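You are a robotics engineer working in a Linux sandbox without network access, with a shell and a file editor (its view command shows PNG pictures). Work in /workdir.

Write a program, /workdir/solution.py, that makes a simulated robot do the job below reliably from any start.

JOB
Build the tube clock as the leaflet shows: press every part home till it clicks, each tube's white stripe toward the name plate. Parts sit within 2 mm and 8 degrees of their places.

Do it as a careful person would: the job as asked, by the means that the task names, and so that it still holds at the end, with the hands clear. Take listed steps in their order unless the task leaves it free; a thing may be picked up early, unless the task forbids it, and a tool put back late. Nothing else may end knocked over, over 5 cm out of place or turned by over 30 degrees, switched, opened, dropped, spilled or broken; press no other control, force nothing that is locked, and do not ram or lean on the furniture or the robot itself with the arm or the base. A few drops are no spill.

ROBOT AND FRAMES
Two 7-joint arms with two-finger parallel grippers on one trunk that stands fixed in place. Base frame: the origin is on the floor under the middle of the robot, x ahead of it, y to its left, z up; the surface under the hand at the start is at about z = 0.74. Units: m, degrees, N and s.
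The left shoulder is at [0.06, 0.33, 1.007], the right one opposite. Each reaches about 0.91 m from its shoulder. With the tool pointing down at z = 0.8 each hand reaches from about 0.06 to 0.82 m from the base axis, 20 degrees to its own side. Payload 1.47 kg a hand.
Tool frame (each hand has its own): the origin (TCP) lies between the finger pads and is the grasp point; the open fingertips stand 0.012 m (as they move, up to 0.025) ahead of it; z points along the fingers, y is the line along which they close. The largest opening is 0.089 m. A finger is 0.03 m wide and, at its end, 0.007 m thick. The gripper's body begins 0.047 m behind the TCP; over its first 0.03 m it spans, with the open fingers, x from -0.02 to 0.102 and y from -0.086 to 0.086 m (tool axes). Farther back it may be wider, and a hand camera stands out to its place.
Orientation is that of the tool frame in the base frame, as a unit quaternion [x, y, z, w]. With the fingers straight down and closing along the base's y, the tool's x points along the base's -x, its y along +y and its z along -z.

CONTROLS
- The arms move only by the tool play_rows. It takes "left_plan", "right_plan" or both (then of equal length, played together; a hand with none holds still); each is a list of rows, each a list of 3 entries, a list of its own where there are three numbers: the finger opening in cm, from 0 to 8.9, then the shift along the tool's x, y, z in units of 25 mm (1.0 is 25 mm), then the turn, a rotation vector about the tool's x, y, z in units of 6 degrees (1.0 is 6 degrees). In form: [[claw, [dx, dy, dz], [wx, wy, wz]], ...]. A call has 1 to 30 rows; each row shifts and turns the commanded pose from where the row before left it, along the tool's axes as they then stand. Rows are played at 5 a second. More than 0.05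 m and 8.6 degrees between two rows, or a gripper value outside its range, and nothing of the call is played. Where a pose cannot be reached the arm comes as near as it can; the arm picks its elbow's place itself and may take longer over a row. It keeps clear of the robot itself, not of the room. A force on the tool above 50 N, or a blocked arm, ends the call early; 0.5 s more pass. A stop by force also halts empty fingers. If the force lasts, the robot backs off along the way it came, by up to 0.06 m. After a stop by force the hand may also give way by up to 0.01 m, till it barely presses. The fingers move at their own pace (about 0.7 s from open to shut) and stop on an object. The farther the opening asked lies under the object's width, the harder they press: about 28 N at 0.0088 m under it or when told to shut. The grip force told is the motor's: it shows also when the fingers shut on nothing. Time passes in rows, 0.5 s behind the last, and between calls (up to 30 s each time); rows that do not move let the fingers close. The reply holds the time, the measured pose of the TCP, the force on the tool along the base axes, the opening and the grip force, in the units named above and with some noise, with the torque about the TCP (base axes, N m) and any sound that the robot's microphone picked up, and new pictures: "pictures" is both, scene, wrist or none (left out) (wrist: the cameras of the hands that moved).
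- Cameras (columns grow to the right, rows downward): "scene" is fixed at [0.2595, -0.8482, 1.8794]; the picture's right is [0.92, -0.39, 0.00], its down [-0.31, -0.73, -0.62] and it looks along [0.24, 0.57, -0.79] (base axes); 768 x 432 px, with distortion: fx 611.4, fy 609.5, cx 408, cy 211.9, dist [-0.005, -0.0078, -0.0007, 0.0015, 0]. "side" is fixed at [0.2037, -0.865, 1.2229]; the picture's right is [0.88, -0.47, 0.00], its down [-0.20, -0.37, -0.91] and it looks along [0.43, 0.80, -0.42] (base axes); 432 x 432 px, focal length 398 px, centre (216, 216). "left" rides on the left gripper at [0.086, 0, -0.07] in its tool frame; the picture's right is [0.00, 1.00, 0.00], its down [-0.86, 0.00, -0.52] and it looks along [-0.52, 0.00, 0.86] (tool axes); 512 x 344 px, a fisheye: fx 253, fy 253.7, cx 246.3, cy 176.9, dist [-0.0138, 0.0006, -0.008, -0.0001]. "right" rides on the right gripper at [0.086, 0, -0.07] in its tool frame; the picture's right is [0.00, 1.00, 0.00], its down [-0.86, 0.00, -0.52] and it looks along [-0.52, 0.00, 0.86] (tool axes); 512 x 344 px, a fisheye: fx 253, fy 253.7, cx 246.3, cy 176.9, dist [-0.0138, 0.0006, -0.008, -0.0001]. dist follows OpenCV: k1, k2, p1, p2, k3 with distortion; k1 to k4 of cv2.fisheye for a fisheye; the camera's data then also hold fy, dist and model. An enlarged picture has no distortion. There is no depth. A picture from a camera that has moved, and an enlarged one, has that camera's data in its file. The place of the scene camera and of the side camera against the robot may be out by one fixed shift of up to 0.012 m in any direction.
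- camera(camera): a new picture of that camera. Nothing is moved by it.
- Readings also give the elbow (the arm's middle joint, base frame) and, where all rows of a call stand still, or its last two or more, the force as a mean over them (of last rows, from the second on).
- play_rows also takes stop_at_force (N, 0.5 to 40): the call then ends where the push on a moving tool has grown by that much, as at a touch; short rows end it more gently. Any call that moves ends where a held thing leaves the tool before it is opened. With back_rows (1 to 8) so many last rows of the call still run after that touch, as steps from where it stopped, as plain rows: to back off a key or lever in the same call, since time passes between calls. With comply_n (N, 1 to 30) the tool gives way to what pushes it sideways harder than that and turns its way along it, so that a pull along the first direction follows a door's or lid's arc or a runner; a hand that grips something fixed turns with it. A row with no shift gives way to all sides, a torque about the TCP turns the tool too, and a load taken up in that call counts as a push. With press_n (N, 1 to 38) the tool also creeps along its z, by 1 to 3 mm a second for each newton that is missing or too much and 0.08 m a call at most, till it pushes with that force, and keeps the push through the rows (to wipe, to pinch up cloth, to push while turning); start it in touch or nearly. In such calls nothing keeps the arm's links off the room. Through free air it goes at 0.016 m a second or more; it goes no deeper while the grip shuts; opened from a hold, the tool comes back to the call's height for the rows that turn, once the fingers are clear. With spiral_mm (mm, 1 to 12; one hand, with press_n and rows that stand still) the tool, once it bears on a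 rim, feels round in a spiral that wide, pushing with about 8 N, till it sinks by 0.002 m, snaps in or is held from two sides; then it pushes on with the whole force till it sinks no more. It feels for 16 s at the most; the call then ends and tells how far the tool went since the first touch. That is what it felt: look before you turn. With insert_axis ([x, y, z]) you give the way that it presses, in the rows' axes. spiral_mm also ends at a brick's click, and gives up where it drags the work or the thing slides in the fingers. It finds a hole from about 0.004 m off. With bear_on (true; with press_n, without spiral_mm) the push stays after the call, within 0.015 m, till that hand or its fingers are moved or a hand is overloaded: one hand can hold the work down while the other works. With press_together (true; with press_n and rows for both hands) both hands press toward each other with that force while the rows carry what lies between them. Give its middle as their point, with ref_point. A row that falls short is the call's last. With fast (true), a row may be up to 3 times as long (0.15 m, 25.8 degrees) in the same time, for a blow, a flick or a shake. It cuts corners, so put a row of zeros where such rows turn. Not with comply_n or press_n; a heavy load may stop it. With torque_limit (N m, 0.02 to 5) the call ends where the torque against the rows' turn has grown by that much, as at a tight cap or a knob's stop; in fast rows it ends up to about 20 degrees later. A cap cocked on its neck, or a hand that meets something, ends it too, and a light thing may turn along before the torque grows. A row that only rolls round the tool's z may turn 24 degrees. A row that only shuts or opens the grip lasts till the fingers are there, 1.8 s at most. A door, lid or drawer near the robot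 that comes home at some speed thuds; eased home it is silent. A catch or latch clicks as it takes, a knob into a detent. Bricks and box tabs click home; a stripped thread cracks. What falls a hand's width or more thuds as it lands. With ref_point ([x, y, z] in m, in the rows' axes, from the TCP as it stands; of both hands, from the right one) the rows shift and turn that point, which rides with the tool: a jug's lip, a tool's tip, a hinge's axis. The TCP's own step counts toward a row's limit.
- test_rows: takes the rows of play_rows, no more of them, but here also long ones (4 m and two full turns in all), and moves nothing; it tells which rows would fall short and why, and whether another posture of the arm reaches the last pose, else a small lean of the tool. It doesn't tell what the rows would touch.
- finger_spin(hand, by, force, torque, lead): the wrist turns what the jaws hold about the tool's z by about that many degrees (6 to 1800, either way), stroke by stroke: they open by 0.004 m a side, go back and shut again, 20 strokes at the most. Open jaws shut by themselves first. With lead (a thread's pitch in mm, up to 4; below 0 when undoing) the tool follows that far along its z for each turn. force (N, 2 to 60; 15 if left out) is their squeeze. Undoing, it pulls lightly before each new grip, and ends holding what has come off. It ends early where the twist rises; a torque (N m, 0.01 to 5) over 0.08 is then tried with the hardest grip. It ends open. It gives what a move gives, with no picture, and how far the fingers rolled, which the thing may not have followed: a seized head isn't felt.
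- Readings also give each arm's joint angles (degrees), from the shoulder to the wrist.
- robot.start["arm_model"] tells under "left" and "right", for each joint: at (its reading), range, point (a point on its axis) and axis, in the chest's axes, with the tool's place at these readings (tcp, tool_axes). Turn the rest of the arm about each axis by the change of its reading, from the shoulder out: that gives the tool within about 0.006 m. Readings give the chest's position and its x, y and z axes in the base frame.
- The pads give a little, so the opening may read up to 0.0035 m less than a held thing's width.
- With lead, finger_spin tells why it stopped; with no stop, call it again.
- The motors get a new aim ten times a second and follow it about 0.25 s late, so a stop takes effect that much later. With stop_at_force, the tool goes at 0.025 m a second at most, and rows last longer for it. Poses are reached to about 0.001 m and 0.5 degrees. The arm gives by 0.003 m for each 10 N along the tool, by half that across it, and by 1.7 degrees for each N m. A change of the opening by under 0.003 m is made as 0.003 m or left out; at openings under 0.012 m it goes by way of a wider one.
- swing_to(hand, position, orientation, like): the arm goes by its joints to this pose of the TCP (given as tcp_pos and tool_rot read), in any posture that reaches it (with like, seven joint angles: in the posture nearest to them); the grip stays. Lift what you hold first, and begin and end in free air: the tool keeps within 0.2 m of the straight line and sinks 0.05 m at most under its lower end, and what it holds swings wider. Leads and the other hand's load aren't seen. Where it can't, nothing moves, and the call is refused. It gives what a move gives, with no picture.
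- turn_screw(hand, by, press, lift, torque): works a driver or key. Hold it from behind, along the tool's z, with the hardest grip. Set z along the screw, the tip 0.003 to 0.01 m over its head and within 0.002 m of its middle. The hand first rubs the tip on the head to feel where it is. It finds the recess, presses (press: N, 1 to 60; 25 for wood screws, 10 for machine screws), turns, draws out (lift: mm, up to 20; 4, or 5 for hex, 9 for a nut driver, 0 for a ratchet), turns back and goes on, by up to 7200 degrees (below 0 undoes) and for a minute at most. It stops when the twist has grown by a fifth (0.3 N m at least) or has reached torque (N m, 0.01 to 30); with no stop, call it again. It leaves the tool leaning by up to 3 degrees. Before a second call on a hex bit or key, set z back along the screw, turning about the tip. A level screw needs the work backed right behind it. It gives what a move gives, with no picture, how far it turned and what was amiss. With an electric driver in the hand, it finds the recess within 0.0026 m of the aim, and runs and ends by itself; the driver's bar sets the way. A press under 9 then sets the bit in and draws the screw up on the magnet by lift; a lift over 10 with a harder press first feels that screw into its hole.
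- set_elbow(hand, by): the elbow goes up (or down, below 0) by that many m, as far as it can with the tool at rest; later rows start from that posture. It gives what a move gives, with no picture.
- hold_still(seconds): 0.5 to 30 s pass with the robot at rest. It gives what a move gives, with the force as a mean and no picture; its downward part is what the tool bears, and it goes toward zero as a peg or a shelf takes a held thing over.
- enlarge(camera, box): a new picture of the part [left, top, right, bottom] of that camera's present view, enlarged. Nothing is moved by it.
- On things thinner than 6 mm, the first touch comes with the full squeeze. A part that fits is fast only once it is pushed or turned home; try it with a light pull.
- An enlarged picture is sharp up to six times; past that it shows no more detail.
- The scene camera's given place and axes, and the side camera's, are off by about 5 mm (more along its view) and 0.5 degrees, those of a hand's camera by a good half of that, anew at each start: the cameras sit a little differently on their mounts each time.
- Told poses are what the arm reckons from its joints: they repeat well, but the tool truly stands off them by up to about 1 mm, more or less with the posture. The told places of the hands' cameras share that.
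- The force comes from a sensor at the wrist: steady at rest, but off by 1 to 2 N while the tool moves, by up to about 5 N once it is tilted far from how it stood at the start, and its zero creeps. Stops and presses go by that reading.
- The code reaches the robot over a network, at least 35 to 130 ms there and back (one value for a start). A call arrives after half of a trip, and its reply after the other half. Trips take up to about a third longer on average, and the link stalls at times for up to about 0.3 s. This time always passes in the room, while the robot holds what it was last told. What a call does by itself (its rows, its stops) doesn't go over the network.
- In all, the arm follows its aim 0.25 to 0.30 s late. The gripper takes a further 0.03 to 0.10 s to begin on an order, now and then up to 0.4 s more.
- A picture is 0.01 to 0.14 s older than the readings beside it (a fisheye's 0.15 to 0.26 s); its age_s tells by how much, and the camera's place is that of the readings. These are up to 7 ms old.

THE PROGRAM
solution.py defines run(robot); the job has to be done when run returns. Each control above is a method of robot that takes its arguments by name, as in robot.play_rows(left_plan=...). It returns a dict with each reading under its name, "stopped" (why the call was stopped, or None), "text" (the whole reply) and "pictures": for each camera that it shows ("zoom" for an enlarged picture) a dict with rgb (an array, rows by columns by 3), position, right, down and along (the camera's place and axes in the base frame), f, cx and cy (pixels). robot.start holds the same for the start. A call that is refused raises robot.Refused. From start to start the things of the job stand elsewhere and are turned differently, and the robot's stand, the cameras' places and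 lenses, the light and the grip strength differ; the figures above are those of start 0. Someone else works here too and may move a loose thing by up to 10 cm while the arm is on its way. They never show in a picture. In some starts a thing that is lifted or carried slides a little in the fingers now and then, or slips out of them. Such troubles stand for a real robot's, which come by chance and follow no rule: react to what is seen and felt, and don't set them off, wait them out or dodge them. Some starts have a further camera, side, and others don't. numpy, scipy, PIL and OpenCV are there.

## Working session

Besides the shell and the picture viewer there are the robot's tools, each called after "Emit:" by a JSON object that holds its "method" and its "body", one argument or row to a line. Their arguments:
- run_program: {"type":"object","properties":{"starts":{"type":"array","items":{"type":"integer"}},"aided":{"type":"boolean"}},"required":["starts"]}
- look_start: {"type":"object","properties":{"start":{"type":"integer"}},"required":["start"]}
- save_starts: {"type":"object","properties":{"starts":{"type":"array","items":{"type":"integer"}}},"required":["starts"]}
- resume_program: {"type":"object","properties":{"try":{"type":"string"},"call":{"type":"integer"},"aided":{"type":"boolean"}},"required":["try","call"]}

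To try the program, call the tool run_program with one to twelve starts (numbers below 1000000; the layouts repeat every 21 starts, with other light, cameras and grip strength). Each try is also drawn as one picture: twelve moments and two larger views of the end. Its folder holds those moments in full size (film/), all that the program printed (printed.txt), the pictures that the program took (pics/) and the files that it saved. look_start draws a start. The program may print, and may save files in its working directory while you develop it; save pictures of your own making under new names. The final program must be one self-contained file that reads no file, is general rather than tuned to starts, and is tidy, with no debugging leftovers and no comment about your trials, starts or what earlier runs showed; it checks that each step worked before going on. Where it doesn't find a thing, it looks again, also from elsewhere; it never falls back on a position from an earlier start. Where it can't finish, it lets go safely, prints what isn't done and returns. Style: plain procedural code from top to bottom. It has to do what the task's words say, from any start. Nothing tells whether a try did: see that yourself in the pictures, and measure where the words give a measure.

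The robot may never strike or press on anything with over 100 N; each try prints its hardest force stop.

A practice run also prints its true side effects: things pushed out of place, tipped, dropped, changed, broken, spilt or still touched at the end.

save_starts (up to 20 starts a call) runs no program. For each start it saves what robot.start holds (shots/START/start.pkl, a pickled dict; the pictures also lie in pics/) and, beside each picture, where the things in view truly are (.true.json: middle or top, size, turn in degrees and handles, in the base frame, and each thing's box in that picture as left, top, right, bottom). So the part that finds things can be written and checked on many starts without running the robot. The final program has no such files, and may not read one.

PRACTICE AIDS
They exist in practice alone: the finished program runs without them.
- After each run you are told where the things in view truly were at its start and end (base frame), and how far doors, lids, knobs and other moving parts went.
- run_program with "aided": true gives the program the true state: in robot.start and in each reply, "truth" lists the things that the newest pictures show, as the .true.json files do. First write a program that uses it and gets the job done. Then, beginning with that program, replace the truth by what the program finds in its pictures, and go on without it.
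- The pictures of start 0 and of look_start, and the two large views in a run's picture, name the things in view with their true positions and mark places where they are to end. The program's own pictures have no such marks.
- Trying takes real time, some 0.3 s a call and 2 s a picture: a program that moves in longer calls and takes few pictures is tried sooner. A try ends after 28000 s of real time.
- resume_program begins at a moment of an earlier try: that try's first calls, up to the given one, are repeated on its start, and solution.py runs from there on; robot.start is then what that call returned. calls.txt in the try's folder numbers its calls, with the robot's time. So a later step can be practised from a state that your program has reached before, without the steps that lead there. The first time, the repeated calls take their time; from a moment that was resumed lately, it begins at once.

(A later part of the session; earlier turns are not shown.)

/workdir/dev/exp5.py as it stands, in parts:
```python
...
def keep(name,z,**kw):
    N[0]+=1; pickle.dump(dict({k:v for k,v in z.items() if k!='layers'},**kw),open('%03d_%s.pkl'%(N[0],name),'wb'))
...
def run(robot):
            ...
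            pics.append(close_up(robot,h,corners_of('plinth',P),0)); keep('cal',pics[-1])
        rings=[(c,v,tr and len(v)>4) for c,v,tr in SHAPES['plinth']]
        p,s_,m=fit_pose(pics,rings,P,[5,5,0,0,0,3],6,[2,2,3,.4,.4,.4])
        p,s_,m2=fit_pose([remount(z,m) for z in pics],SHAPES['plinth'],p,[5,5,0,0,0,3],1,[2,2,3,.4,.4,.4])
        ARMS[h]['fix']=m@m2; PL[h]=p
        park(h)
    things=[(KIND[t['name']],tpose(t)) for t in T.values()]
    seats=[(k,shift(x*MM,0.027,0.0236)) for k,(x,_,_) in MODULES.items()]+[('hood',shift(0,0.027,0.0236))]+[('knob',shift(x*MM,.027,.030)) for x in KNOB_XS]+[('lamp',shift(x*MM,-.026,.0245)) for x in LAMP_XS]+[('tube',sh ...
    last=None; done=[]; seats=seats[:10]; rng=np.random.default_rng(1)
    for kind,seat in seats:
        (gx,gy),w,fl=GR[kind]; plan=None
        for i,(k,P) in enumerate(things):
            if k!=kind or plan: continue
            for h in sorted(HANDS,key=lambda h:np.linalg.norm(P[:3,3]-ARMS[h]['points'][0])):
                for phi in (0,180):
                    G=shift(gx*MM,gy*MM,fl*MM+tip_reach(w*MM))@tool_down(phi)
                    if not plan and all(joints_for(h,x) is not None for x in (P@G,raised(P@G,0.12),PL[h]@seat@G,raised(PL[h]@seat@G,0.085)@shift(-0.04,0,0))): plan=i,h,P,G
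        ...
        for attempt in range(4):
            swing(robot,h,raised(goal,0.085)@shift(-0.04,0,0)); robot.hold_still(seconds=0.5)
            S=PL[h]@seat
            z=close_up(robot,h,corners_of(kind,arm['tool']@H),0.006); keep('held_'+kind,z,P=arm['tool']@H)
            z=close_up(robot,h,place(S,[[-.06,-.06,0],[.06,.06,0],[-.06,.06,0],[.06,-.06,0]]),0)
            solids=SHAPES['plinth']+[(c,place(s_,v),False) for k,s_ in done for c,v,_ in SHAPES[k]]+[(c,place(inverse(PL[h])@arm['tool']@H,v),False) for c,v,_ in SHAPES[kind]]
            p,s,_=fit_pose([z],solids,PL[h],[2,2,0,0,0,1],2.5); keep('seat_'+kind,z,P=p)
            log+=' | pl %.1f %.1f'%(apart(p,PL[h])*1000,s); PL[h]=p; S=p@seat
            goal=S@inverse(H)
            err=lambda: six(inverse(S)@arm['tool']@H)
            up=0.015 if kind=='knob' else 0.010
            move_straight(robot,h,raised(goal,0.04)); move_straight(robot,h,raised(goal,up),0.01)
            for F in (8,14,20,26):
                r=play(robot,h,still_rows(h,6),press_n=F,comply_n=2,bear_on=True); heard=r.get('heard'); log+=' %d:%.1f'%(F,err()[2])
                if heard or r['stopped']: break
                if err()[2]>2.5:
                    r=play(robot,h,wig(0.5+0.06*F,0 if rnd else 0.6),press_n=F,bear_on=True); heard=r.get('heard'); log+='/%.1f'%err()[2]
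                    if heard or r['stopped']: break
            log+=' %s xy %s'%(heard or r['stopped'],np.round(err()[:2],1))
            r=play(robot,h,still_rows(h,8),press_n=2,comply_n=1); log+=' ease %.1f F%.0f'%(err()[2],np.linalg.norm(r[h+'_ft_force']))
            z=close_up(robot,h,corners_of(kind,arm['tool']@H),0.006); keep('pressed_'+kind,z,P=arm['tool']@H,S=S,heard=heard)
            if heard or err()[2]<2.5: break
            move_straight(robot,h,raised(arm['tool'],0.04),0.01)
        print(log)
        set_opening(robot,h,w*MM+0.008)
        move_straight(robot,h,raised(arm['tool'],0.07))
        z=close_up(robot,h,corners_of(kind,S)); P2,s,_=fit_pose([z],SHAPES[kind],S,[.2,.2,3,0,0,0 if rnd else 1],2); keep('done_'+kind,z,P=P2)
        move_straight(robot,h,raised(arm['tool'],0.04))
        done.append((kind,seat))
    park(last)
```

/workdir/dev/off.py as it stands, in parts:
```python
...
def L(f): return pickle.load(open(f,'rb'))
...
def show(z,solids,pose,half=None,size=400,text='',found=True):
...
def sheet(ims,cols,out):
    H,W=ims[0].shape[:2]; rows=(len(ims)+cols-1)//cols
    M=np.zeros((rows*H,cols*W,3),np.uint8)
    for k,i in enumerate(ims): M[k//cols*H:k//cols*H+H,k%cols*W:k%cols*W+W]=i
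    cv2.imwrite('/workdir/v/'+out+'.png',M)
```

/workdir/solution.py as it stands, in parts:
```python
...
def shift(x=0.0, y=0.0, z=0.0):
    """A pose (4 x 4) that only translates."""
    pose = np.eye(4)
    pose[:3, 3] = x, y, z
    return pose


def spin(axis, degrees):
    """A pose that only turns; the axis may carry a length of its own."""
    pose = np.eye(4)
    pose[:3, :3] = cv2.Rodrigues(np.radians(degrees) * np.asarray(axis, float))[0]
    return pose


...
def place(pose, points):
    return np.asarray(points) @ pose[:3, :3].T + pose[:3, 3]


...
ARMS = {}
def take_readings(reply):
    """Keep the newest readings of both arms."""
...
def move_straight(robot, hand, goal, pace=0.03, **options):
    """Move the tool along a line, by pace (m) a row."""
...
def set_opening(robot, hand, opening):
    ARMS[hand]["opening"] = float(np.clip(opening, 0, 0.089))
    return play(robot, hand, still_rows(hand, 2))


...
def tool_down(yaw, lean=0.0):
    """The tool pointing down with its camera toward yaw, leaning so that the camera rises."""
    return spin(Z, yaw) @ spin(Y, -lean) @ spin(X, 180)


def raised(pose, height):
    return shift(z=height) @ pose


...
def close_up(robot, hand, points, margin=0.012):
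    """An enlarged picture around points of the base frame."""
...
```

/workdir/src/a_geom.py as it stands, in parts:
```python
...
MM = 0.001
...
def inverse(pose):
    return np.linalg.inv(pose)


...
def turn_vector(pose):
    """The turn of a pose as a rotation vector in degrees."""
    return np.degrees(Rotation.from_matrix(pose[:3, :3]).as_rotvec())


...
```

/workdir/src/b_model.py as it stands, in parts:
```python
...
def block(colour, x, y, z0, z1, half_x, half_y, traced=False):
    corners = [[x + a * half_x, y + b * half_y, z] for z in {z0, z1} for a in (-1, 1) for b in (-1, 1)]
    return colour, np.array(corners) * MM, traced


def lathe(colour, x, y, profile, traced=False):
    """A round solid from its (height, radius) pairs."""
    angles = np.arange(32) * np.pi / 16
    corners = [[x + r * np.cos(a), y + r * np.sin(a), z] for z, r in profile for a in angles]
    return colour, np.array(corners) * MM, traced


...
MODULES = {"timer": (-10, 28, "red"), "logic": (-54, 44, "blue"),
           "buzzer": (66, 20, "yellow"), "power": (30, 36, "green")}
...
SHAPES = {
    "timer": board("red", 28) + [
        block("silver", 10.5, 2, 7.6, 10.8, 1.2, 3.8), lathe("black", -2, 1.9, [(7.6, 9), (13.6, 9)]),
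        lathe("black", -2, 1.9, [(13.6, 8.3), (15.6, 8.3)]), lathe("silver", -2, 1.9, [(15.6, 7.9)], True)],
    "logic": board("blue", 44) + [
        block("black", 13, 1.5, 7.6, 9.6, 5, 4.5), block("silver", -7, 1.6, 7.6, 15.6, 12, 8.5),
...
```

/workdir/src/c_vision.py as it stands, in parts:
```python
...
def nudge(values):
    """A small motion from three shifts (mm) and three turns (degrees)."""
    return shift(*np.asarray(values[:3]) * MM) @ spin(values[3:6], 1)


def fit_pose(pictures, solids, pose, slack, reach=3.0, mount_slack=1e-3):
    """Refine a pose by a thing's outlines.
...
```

View /workdir/v/a.png

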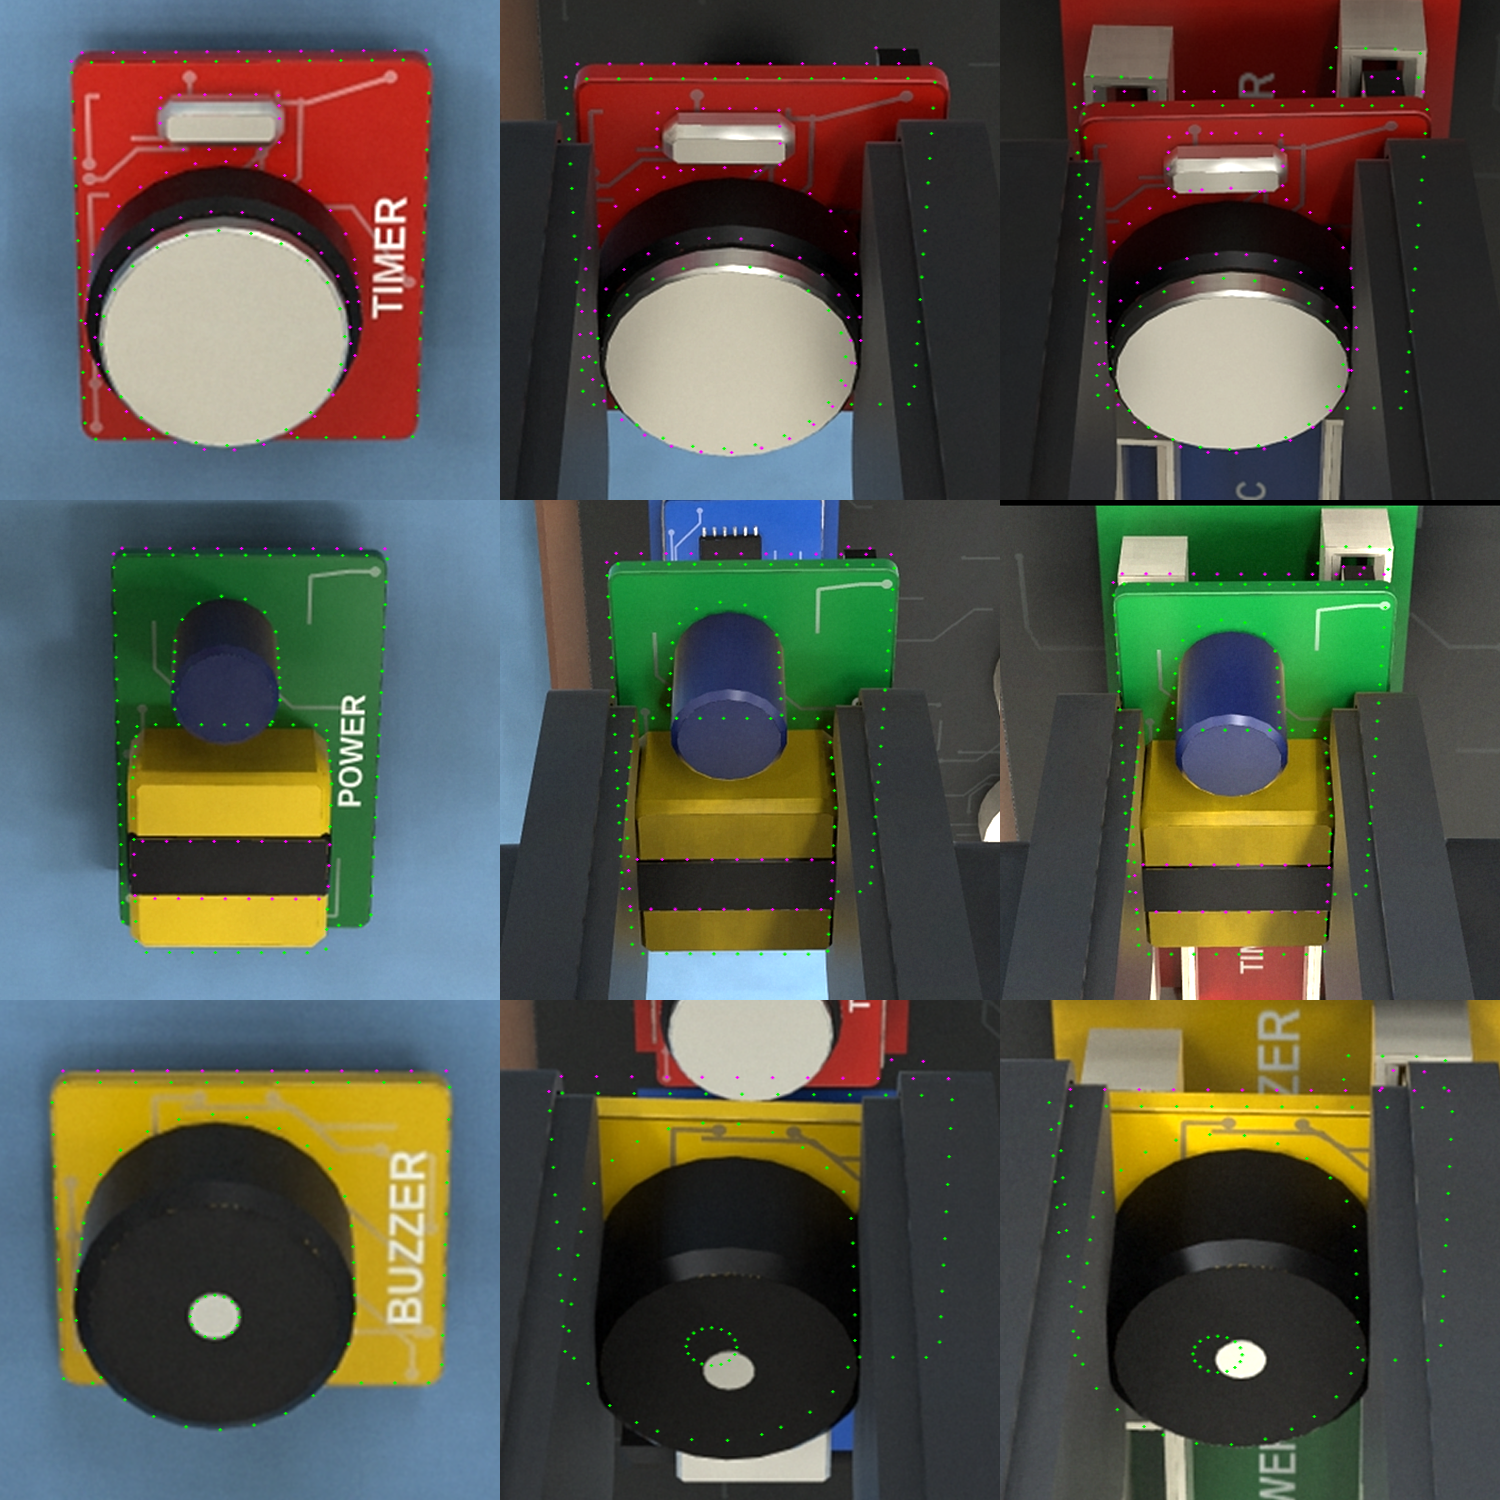

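```bash
cd /workdir; python3 - <<'E'
import json
seen={}
for t in json.load(open('shots/0/pics/000_scene.true.json'))+json.load(open('shots/1/pics/000_scene.true.json')) if isinstance(json.load(open('shots/0/pics/000_scene.true.json')),list) else json.load(open('shots/0/pics/000_scene.true.json'))['things']:
    seen[t['name']]=t
for t in seen.values(): print({k:v for k,v in t.items() if k!='box'})
E
cat > dev/t8.py <<'E'
exec(open('/workdir/dev/off.py').read())
def six(T): return np.r_[T[:3,3]*1000,turn_vector(T)]
def ld(f):
    z=L(f); z['layers']=cv2.split(cv2.GaussianBlur(z['rgb'].astype(np.float32),(0,0),0.8)); return z
for kind in list(MODULES)+['hood','knob','lamp','tube']:
  R=[]
  for d in sorted(glob.glob('runs/01[1245]_start*')):
    fs=sorted(glob.glob(f'{d}/*_hov_{kind}.pkl'))
    for f in fs:
      n=int(f.split('/')[-1][:3]); g=glob.glob(f'{d}/{n+1:03d}_*_{kind}.pkl')
      if not g: continue
      hv,h=ld(f),ld(g[0]); P0=h.get('P0',h['P']); rnd=kind in('knob','lamp','tube')
      b,s2,_=fit_pose([h],SHAPES[kind],P0,[3,3,0,0,0,0 if rnd else 1],1.5)
      e=six(inverse(P0)@b); P1=P0@nudge([0,e[1],0,0,0,e[5]])
      h2=dict(h,pose=hv['P']@inverse(P1)@h['pose']); h2['mount']=h2['pose']
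      a,s,_=fit_pose([hv,h2],SHAPES[kind],hv['P'],[3,0.01,3,0,0,0],1.5)
      dr=np.sign((inverse(hv['P'])@hv['pose'])[0,3]); v=six(inverse(hv['P'])@a)
      if s2>0.3: R.append([v[0]*dr,v[2],e[1]*dr,s])
  R=np.array(R); print(kind,len(R),'median x,z,y',np.median(R,0),'mad',np.median(abs(R-np.median(R,0)),0)*1.5); print('   z',R[:,1][:16])
E
python3 dev/t8.py
```

```text
{'name': 'clock plinth', 'centre': [0.509, -0.105, 0.76], 'size': [0.26, 0.116, 0.041], 'yaw': 171.0, 'tilt': 0, 'foot_top_z': [0.74, 0.781]}
{'name': 'logic module', 'centre': [0.586, 0.33, 0.748], 'size': [0.044, 0.023, 0.016], 'yaw': 147.0, 'tilt': 0, 'foot_top_z': [0.74, 0.756]}
{'name': 'timer module', 'centre': [0.495, 0.333, 0.748], 'size': [0.028, 0.023, 0.016], 'yaw': -121.0, 'tilt': 0, 'foot_top_z': [0.74, 0.756]}
{'name': 'power module', 'centre': [0.576, 0.217, 0.75], 'size': [0.036, 0.023, 0.019], 'yaw': 42.0, 'tilt': 0, 'foot_top_z': [0.74, 0.759]}
{'name': 'buzzer module', 'centre': [0.646, 0.057, 0.749], 'size': [0.02, 0.023, 0.018], 'yaw': -125.0, 'tilt': 0, 'foot_top_z': [0.74, 0.758]}
{'name': 'smoked hood', 'centre': [0.537, -0.404, 0.753], 'size': [0.169, 0.04, 0.026], 'yaw': 123.0, 'tilt': 0, 'foot_top_z': [0.74, 0.766]}
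{'name': 'brass knob', 'centre': [0.577, 0.026, 0.748], 'size': [0.022, 0.022, 0.015], 'yaw': -66.0, 'tilt': 0, 'foot_top_z': [0.74, 0.755]}
{'name': 'dot lamp', 'centre': [0.695, -0.495, 0.762], 'size': [0.011, 0.011, 0.043], 'yaw': 112.0, 'tilt': 0, 'foot_top_z': [0.74, 0.783]}
{'name': 'glow tube', 'centre': [0.602, -0.228, 0.771], 'size': [0.022, 0.022, 0.062], 'yaw': 122.0, 'tilt': 0, 'foot_top_z': [0.74, 0.801]}
timer 14 median x,z,y [ 0.56  1.23 -0.49  0.85] mad [0.22 0.7  0.52 0.12]
   z [ 1.19  1.31  1.27  1.64  0.45 -0.73  1.56 -0.14  0.05  1.75 -0.24  0.27  1.26  1.45]
logic 13 median x,z,y [ 0.15  0.36 -0.21  0.85] mad [0.2  0.34 0.53 0.07]
   z [ 0.98  0.69  1.16  0.13  0.27  0.28  0.4   0.78 -0.09  0.5   0.36  0.32 -0.89]
buzzer 10 median x,z,y [0.42 0.82 0.45 0.75] mad [0.23 0.48 0.66 0.13]
   z [ 0.54  1.01 -0.59  1.77  1.21 -1.76  0.62  1.18  0.55  1.04]
power 13 median x,z,y [ 0.14  0.04 -0.33  0.74] mad [0.2  0.54 0.67 0.04]
   z [ 0.3   0.27  1.16  0.6   0.04 -0.69  0.41 -0.66  0.01 -0.21 -0.25 -0.32  0.71]
hood 9 median x,z,y [0.01 0.05 0.29 0.72] mad [0.06 0.27 0.74 0.04]
   z [ 0.48  0.05  0.09 -0.13 -0.4   0.8   0.43  0.04 -0.07]
knob 8 median x,z,y [0.3  0.69 0.21 0.81] mad [0.21 0.58 1.2  0.1 ]
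   z [ 1.02  0.54  1.86  0.83  1.23 -0.05  0.25  0.53]
lamp 14 median x,z,y [0.6  1.24 0.13 0.92] mad [0.2  0.44 0.78 0.05]
   z [1.12 1.43 1.66 1.36 1.28 1.35 1.62 1.81 0.83 0.75 1.19 1.19 0.34 0.1 ]
tube 25 median x,z,y [ 0.    0.12 -0.1   0.89] mad [0.24 0.53 0.46 0.05]
   z [-0.39  0.21 -0.23  0.08  0.4   0.77  0.42  0.86 -0.19  0.12  0.24  0.12 -0.24  0.44  0.59 -0.14]
```

```bash
cd /workdir; python3 - <<'E'
s=open('dev/exp5.py').read()
s=s.replace("seats=seats[:10]; ","seats=[seats[0],seats[3]]; ")
s=s.replace("            goal=S@inverse(H)\n","""            goal=S@shift([0,0.001,-0.001,-0.002][attempt],0,0)@inverse(H)
            if attempt==0:
                set_opening(robot,'right',0); T2=shift(*(S[:3,3]+[-0.12,-0.03,0.04]))@tool_down(0,70)@spin(Z,-90)
                if T2[1,0]<0: T2=T2@spin(Z,180)
                T2[1,3]-=0.05
                take_readings(robot.swing_to(hand='right',position=raised(T2,0.12)[:3,3].tolist(),orientation=Rotation.from_matrix(T2[:3,:3]).as_quat().tolist()))
                ARMS['right']['aim']=raised(T2,0.12); move_straight(robot,'right',T2,stop_at_force=10)
            def side(tag): keep('side_%s_%d_%s'%(kind,attempt,tag),close_up(robot,'right',[place(S,[0,0,0.008])],0))
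""")
s=s.replace("for F in (8,14,20,26):","side('up')\n            for F in (4,14,20):")
s=s.replace("                if heard or r['stopped']: break\n                if err","                side(str(F))\n                if heard or r['stopped']: break\n                if F>4 and err")
s=s.replace("        print(log)\n","        print(log); move_straight(robot,'right',raised(T2,0.15))\n")
open('dev/exp6.py','w').write(s)
E
cat src/{a_geom,b_model,c_vision,e_motion}.py dev/exp6.py > solution.py; python3 -m py_compile solution.py
```

```text
(no output)
```

Emit:
{"method": "run_program", "body": {
  "starts": [6],
  "aided": true
}}

```text
start 6: the program ran to its end; ended at 250 s after 199 calls; force stops 0; side effects: none; picture: runs/016_start6/film.png
truly, at the start (base frame, m): clock plinth middle [0.547, 0.084, 0.76], turned -81.0 degrees; logic module middle [0.714, 0.057, 0.748], turned 57.0 degrees; timer module middle [0.41, 0.168, 0.748], turned -139.0 degrees; power module middle [0.632, 0.551, 0.75], turned 4.0 degrees; buzzer module middle [0.519, 0.315, 0.749], turned -142.0 degrees; smoked hood middle [0.517, -0.201, 0.753], turned -152.0 degrees; brass knob middle [0.708, -0.005, 0.748], turned 97.0 degrees; brass knob middle [0.807, -0.226, 0.748], turned -85.0 degrees; dot lamp middle [0.41, 0.285, 0.762], turned -70.0 degrees; dot lamp middle [0.679, 0.137, 0.762], turned -170.0 degrees; glow tube middle [0.805, 0.329, 0.771], turned -59.0 degrees; glow tube middle [0.629, 0.481, 0.771], turned 1.0 degrees; glow tube middle [0.756, 0.225, 0.771], turned 104.0 degrees; glow tube middle [0.485, -0.095, 0.771], turned -92.0 degrees; glow tube middle [0.763, -0.199, 0.771], turned 44.0 degrees; glow tube middle [0.682, -0.075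, 0.771], turned 76.0 degrees
truly, at the end (base frame, m): clock plinth middle [0.546, 0.084, 0.76], turned -81.0 degrees; logic module middle [0.714, 0.057, 0.748], turned 57.0 degrees; timer module middle [0.57, 0.099, 0.774], turned -81.0 degrees; power module middle [0.576, 0.059, 0.774], turned -81.0 degrees; buzzer module middle [0.519, 0.315, 0.749], turned -142.0 degrees; smoked hood middle [0.517, -0.201, 0.753], turned -152.0 degrees; brass knob middle [0.708, -0.005, 0.748], turned 97.0 degrees; brass knob middle [0.807, -0.226, 0.748], turned -85.0 degrees; dot lamp middle [0.41, 0.285, 0.762], turned -70.0 degrees; dot lamp middle [0.679, 0.137, 0.762], turned -170.0 degrees; glow tube middle [0.805, 0.329, 0.771], turned -59.0 degrees; glow tube middle [0.629, 0.481, 0.771], turned 1.0 degrees; glow tube middle [0.756, 0.225, 0.771], turned 104.0 degrees; glow tube middle [0.485, -0.095, 0.771], turned -92.0 degrees; glow tube middle [0.763, -0.199, 0.771], turned 44.0 degrees; glow tube middle [0.682, -0.075, 0.771], turned 76.0 degrees
timer l 1.0 grip 28 | pl 0.4 1.0 4:6.2 14:5.7/4.6 20:4.4/4.3 None xy [-1.2  0.3] ease 5.0 F3 | pl 0.2 1.0 4:4.9 14:4.7/4.8 20:4.7/4.6 None xy [0.1 0.3] ease 5.0 F3 | pl 0.5 1.0 4:4.8 14:4.6/4.7 20:4.4/3.8 None xy [-1.3  0.2] ease 4.2 F4 | pl 0.2 1.0 4:6.8 14:4.5/4.1 20:3.9/1.5 None xy [-2.5  0.2] ease 1.5 F3
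power l 0.8 grip 28 | pl 0.3 1.0 4:6.4 14:6.0/5.8 20:5.8/5.3 None xy [1.  0.8] ease 5.4 F3 | pl 0.2 1.0 4:5.4 14:5.4/5.3 20:5.2/4.1 None xy [1.3 0.4] ease 4.7 F4 | pl 0.3 1.0 4:4.2 14:4.1/4.1 20:3.9/3.1 None xy [-1.7  0.5] ease 2.9 F4 | pl 0.0 1.0 4:4.9 14:3.9/2.0 20:-0.6 snap xy [-1.9  0.4] ease -0.5 F4
```

```bash
cd /workdir; python3 - <<'E'
exec(open('/workdir/dev/off.py').read())
ims=[]
for f in sorted(glob.glob('runs/016_start6/*side*.pkl')):
    z=L(f); im=z['rgb'].astype(float)[156:326,76:436]; im=np.clip((im/np.percentile(im,99))**0.6*255,0,255).astype(np.uint8)
    im=cv2.resize(im[...,::-1],(400,190),interpolation=cv2.INTER_CUBIC); cv2.putText(im,f[25:-4],(3,14),0,0.5,(0,255,255),1); ims.append(im)
sheet(ims,4,'a')
E
```

```text
(no output)
```

View /workdir/v/a.png

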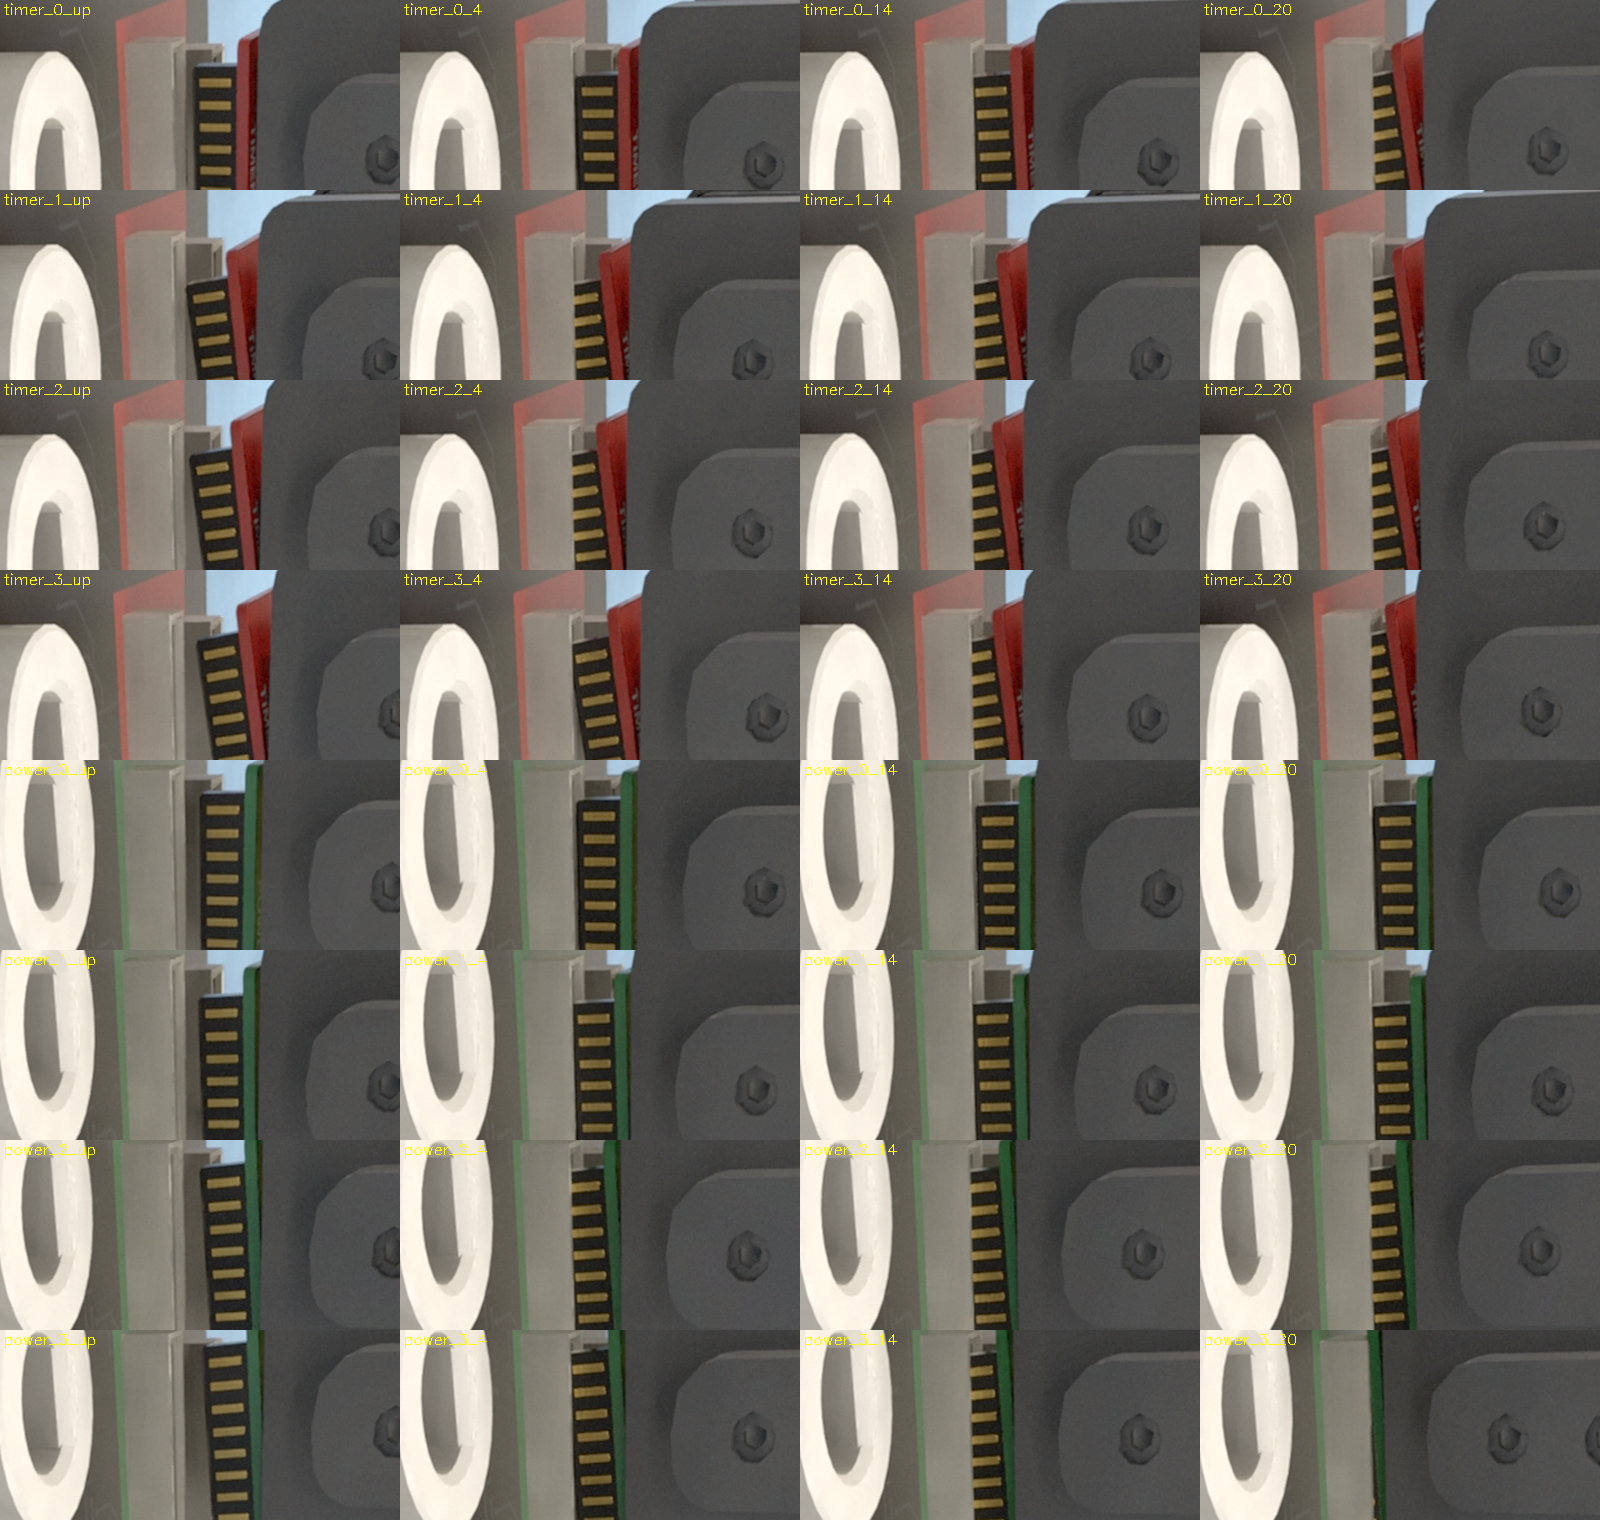

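```bash
cd /workdir; python3 - <<'E'
exec(open('/workdir/dev/off.py').read())
ims=[]
for n in ('timer_0_4','timer_0_20','timer_3_20','power_0_4','power_0_20','power_3_14'):
    f=glob.glob(f'runs/016_start6/*side_{n}.pkl')[0]
    z=L(f); im=np.rot90(z['rgb'].astype(float)[110:480,140:320]); im=np.clip((im/np.percentile(im,99))**0.6*255,0,255).astype(np.uint8)
    im=cv2.resize(im[...,::-1],(740,360),interpolation=cv2.INTER_CUBIC); cv2.putText(im,f[25:-4],(3,14),0,0.5,(0,255,255),1); ims.append(im)
sheet([ims[i] for i in (0,3,1,4,2,5)],2,'a')
E
```

```text
(no output)
```

View /workdir/v/a.png

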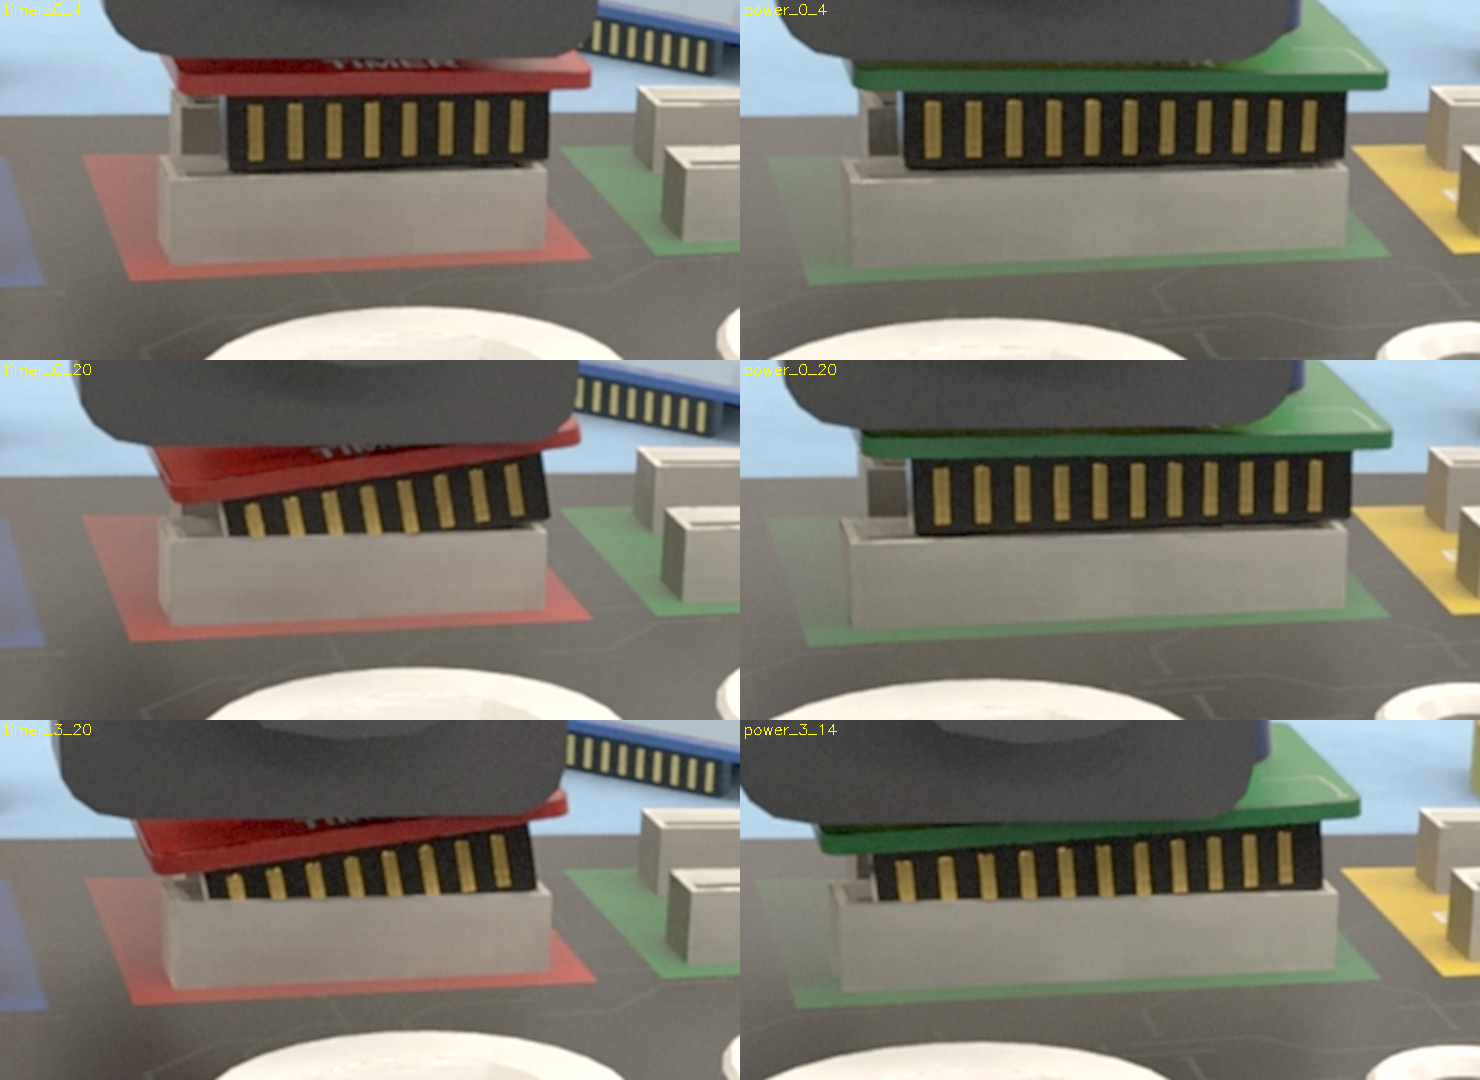

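```bash
cd /workdir; cat > dev/t7.py <<'E'
exec(open('/workdir/dev/off.py').read())
def six(T): return np.r_[T[:3,3]*1000,turn_vector(T)]
def ld(f):
    z=L(f); z['layers']=cv2.split(cv2.GaussianBlur(z['rgb'].astype(np.float32),(0,0),0.8)); return z
ims=[]
for s,kind in ((6,'timer'),(6,'power')):
    g=lambda t:sorted(glob.glob(f'runs/016_start{s}/*_{t}_{kind}.pkl'))
    hv,h,se,p=[ld(g(t)[0]) for t in ('hov','held','seat','pressed')]
    x=MODULES[kind][0]*MM
    rims=[(c,v,t) for c,v,t in SHAPES['plinth'] if c=='white' and abs(v[:,0].mean()-x)<0.001 and v[0,1]>0]
    ims+=[show(se,rims,se['P'],size=520)]
    sol=[(c,place(inverse(p['P'])@se['P'],v),t) for c,v,t in rims]+SHAPES[kind]
    ims.append(show(p,sol,p['P'],size=520))
    sd=ld(glob.glob(f'runs/016_start6/*side_{kind}_0_up.pkl')[0])
    q,s_,_=fit_pose([sd],[(c,v,tr and len(v)>4) for c,v,tr in SHAPES['plinth']],se['P'],[3,3,3,0,0,0],3); print(six(inverse(se['P'])@q),s_)
    r2=[block('white',MODULES[kind][0],18,23.6,31.1,MODULES[kind][1]/2-1.28,3.06)]+[lathe('white',xx,-26,[(23.6,12),(31.5,12)]) for xx in (-15,15)]
    ims.append(show(sd,r2,q,size=520))
    print('cam rel part at press',six(inverse(p['P'])@p['pose'])[:3],'part rel seat',six(inverse(p['S'])@p['P']))
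sheet(ims,3,'a')
E
python3 dev/t7.py
```

```text
[-1.49  1.4   0.42  0.    0.   -0.  ] 0.9655172413793104
cam rel part at press [ 84.2    1.12 105.19] part rel seat [-2.28  0.02  5.04  1.62  0.55  0.17]
[-1.36  0.99  0.52  0.   -0.    0.  ] 0.9464285714285714
cam rel part at press [ 80.04   0.46 104.92] part rel seat [-2.26  0.37  5.44  0.68  0.39 -0.18]
```

View /workdir/v/a.png

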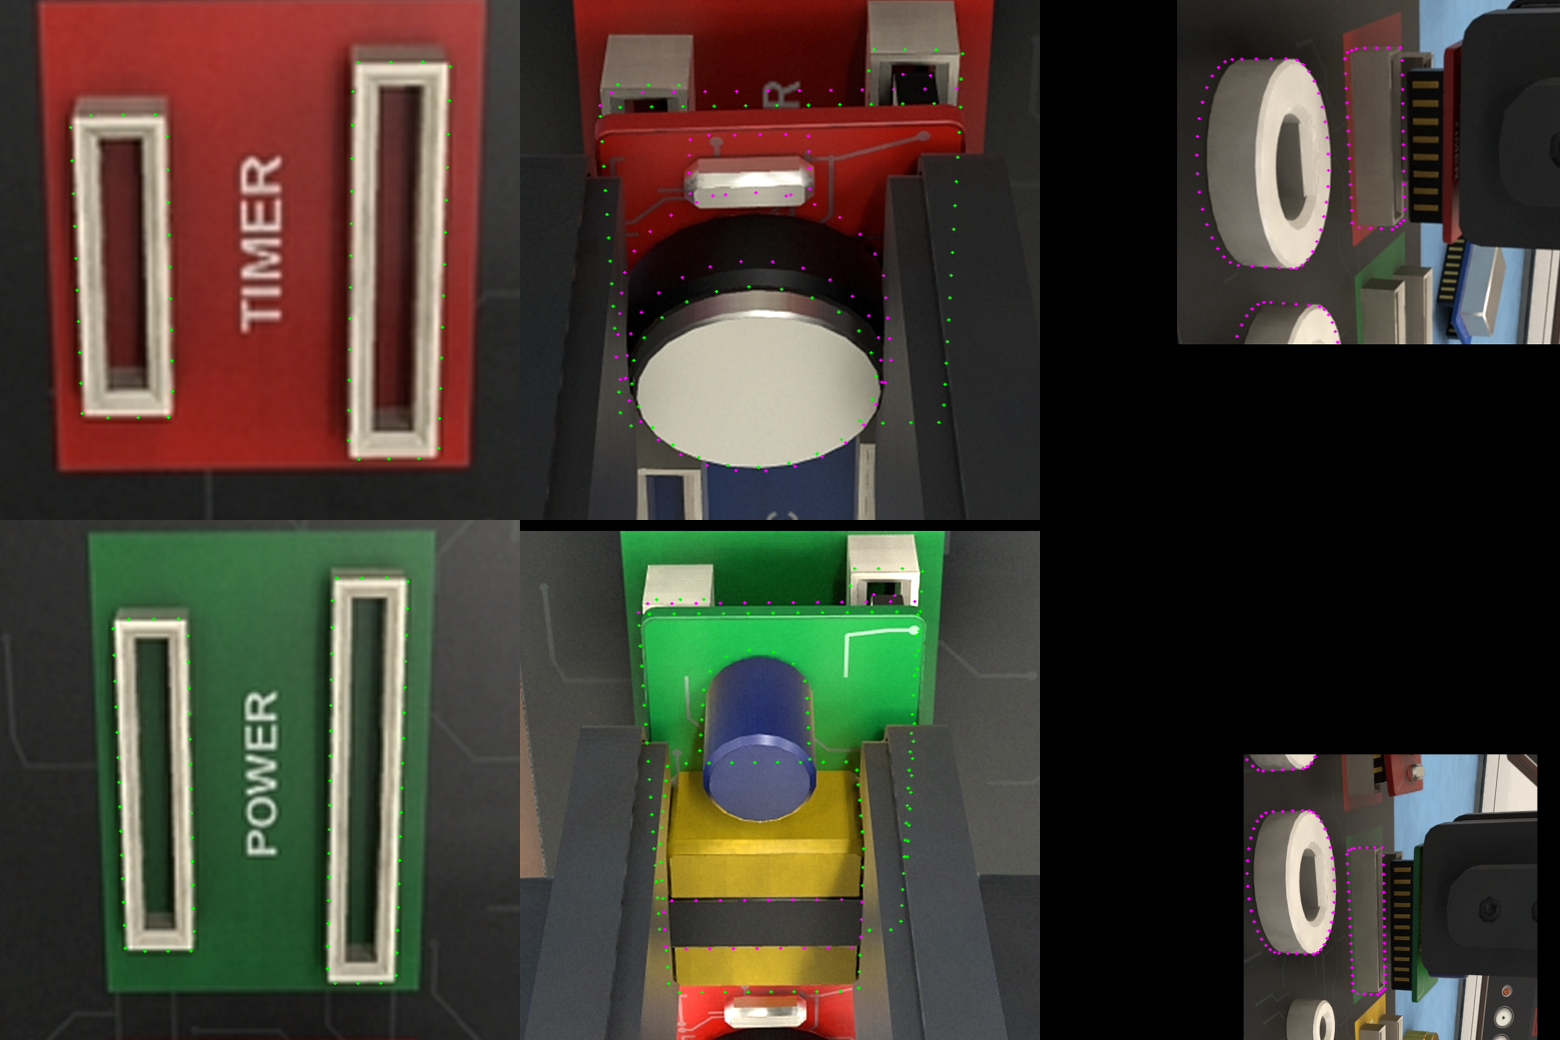

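```bash
cd /workdir; python3 - <<'E'
exec(open('/workdir/dev/off.py').read())
def ld(f):
    z=L(f); z['layers']=cv2.split(cv2.GaussianBlur(z['rgb'].astype(np.float32),(0,0),0.8)); return z
ims=[]
for d in ('012_start5','013_start5','014_start5'):
    for f in sorted(glob.glob(f'runs/{d}/*_held_*.pkl')):
        z=ld(f); kind=f[:-4].split('_')[-1]
        ims.append(show(z,SHAPES[kind],z.get('P0',z['P']),size=260,text=d[:3]+kind))
print(len(ims)); sheet(ims[:24],6,'a')
E
cat dev/t1.py dev/t2.py dev/t3.py
```

```text
14
exec(open('/workdir/dev/off.py').read())
ims=[];M={}
for d in sorted(glob.glob('runs/010_start*')):
    T=L(d+'/truth.pkl'); t=[t for t in T if t['name']=='clock plinth'][0]
    for h in HANDS:
        Zs=[prep(L(f)) for f in sorted(glob.glob(f'{d}/cal_{h}_*.pkl'))]
        t0=time.time()
        rings=[(c,v,tr and len(v)>4) for c,v,tr in SHAPES['plinth']]
        p,s,m=fit_pose(Zs,rings,tpose(t),[5,5,0,0,0,3],6,[2,2,2,.4,.4,.4])
        Z2=[dict(z,pose=z['pose']@m) for z in Zs]
        p,s,m2=fit_pose(Z2,SHAPES['plinth'],p,[5,5,0,0,0,3],1,[2,2,2,.4,.4,.4]); m=m@m2
        e=inverse(tpose(t))@p
        print(d,h,len(Zs),'share %.2f'%s,(p[:3,3]-tpose(t)[:3,3])*1000,turn_vector(e)[2].round(2),'mount',m[:3,3]*1000,turn_vector(m),round(time.time()-t0,1))
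        M[d,h]=m,p
        if len(ims)<6: ims.append(show(dict(Zs[0],pose=Zs[0]['pose']@m),SHAPES['plinth'],p,size=600))
pickle.dump(M,open('dev/mounts.pkl','wb')); sheet(ims,3,'a')
exec(open('/workdir/dev/off.py').read())
M=L('dev/mounts.pkl'); ims={}; out=[]
for d in sorted(glob.glob('runs/010_start*')):
    for h in HANDS:
        for f in sorted(glob.glob(f'{d}/hov_{h}_*.pkl')):
            z=prep(L(f),M[d,h][0]); t=z['truth']; k=KIND[t['name']]
            if t['tilt']>5: continue
            p,s,_=fit_pose([z],SHAPES[k],tpose(t),[4,4,0,0,0,3 if k not in('knob','lamp','tube') else 0],4)
            e=(p[:3,3]-tpose(t)[:3,3])*1000; y=turn_vector(inverse(tpose(t))@p)[2]
            out.append((k,h,f,p,s))
            ims.setdefault(k,[]).append(show(z,SHAPES[k],p,size=260,text='%s %.1f %.1f %.1f s%.2f'%(h[0],e[0],e[1],y,s)))
pickle.dump(out,open('dev/fits.pkl','wb'))
sheet(sum([ims[k][:7] for k in ('timer','logic','buzzer','power')],[]),7,'a')
sheet(sum([ims[k][:7] for k in ('hood','knob','lamp','tube')],[]),7,'b')
exec(open('/workdir/dev/off.py').read())
from scipy.optimize import least_squares
M=L('dev/mounts.pkl'); F=L('dev/fits.pkl')
for kind in sys.argv[1:]:
    data=[]
    S=SHAPES[kind]; tr=[i for i,s in enumerate(S) if s[2]]
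    for k,h,f,p,s in F:
        if k!=kind or s<0.5: continue
        z=prep(L(f),M[f.rsplit('/',1)[0],h][0])
        p=fit_pose([z],S,p,[2,2,0,0,0,2],1.5)[0]
        for i in tr:
            e=trace_edges(z,[(c,v,j==i) for j,(c,v,_) in enumerate(S)],p,0.9*MM)
            ok=e[4]>3
            data.append((len({d[1] for d in data}|{f})-1,f,z,p,i,[a[ok] for a in e]))
    n=data[-1][0]+1
    def res(x):
        r=[]
        for j,f,z,p,i,(P,uv,nn,sc,w) in data:
            V=S[i][1]; c=(V.max(0)+V.min(0))/2; hf=np.maximum((V.max(0)-V.min(0))/2,1e-6)
            a=x[6*tr.index(i):][:6]*MM
            Q=P+a[:3]+(P-c)/hf*a[3:]
            b=x[6*len(tr)+3*j:][:3]
            r.append(((project(z,place(p@nudge([b[0],b[1],0,0,0,b[2]]),Q))-uv)*nn).sum(1)/sc/MM)
        return np.concatenate(r+[x[:2]*30,x[2:3]*(30 if kind in MODULES else 1),x*0.1])
    s=least_squares(res,np.zeros(6*len(tr)+3*n),loss='cauchy',f_scale=0.15,max_nfev=15)
    print(kind,n,'med',np.median(np.abs(s.fun)).round(3))
    for q,i in enumerate(tr):
        V=S[i][1]*1000; c=(V.max(0)+V.min(0))/2; hf=(V.max(0)-V.min(0))/2; a=s.x[6*q:][:6]
        print('  ',S[i][0],'xy',(c+a[:3])[:2],'half',(hf+a[3:])[:2],'z',np.array([c[2]+a[2]-hf[2]-a[5],c[2]+a[2]+hf[2]+a[5]]))
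```

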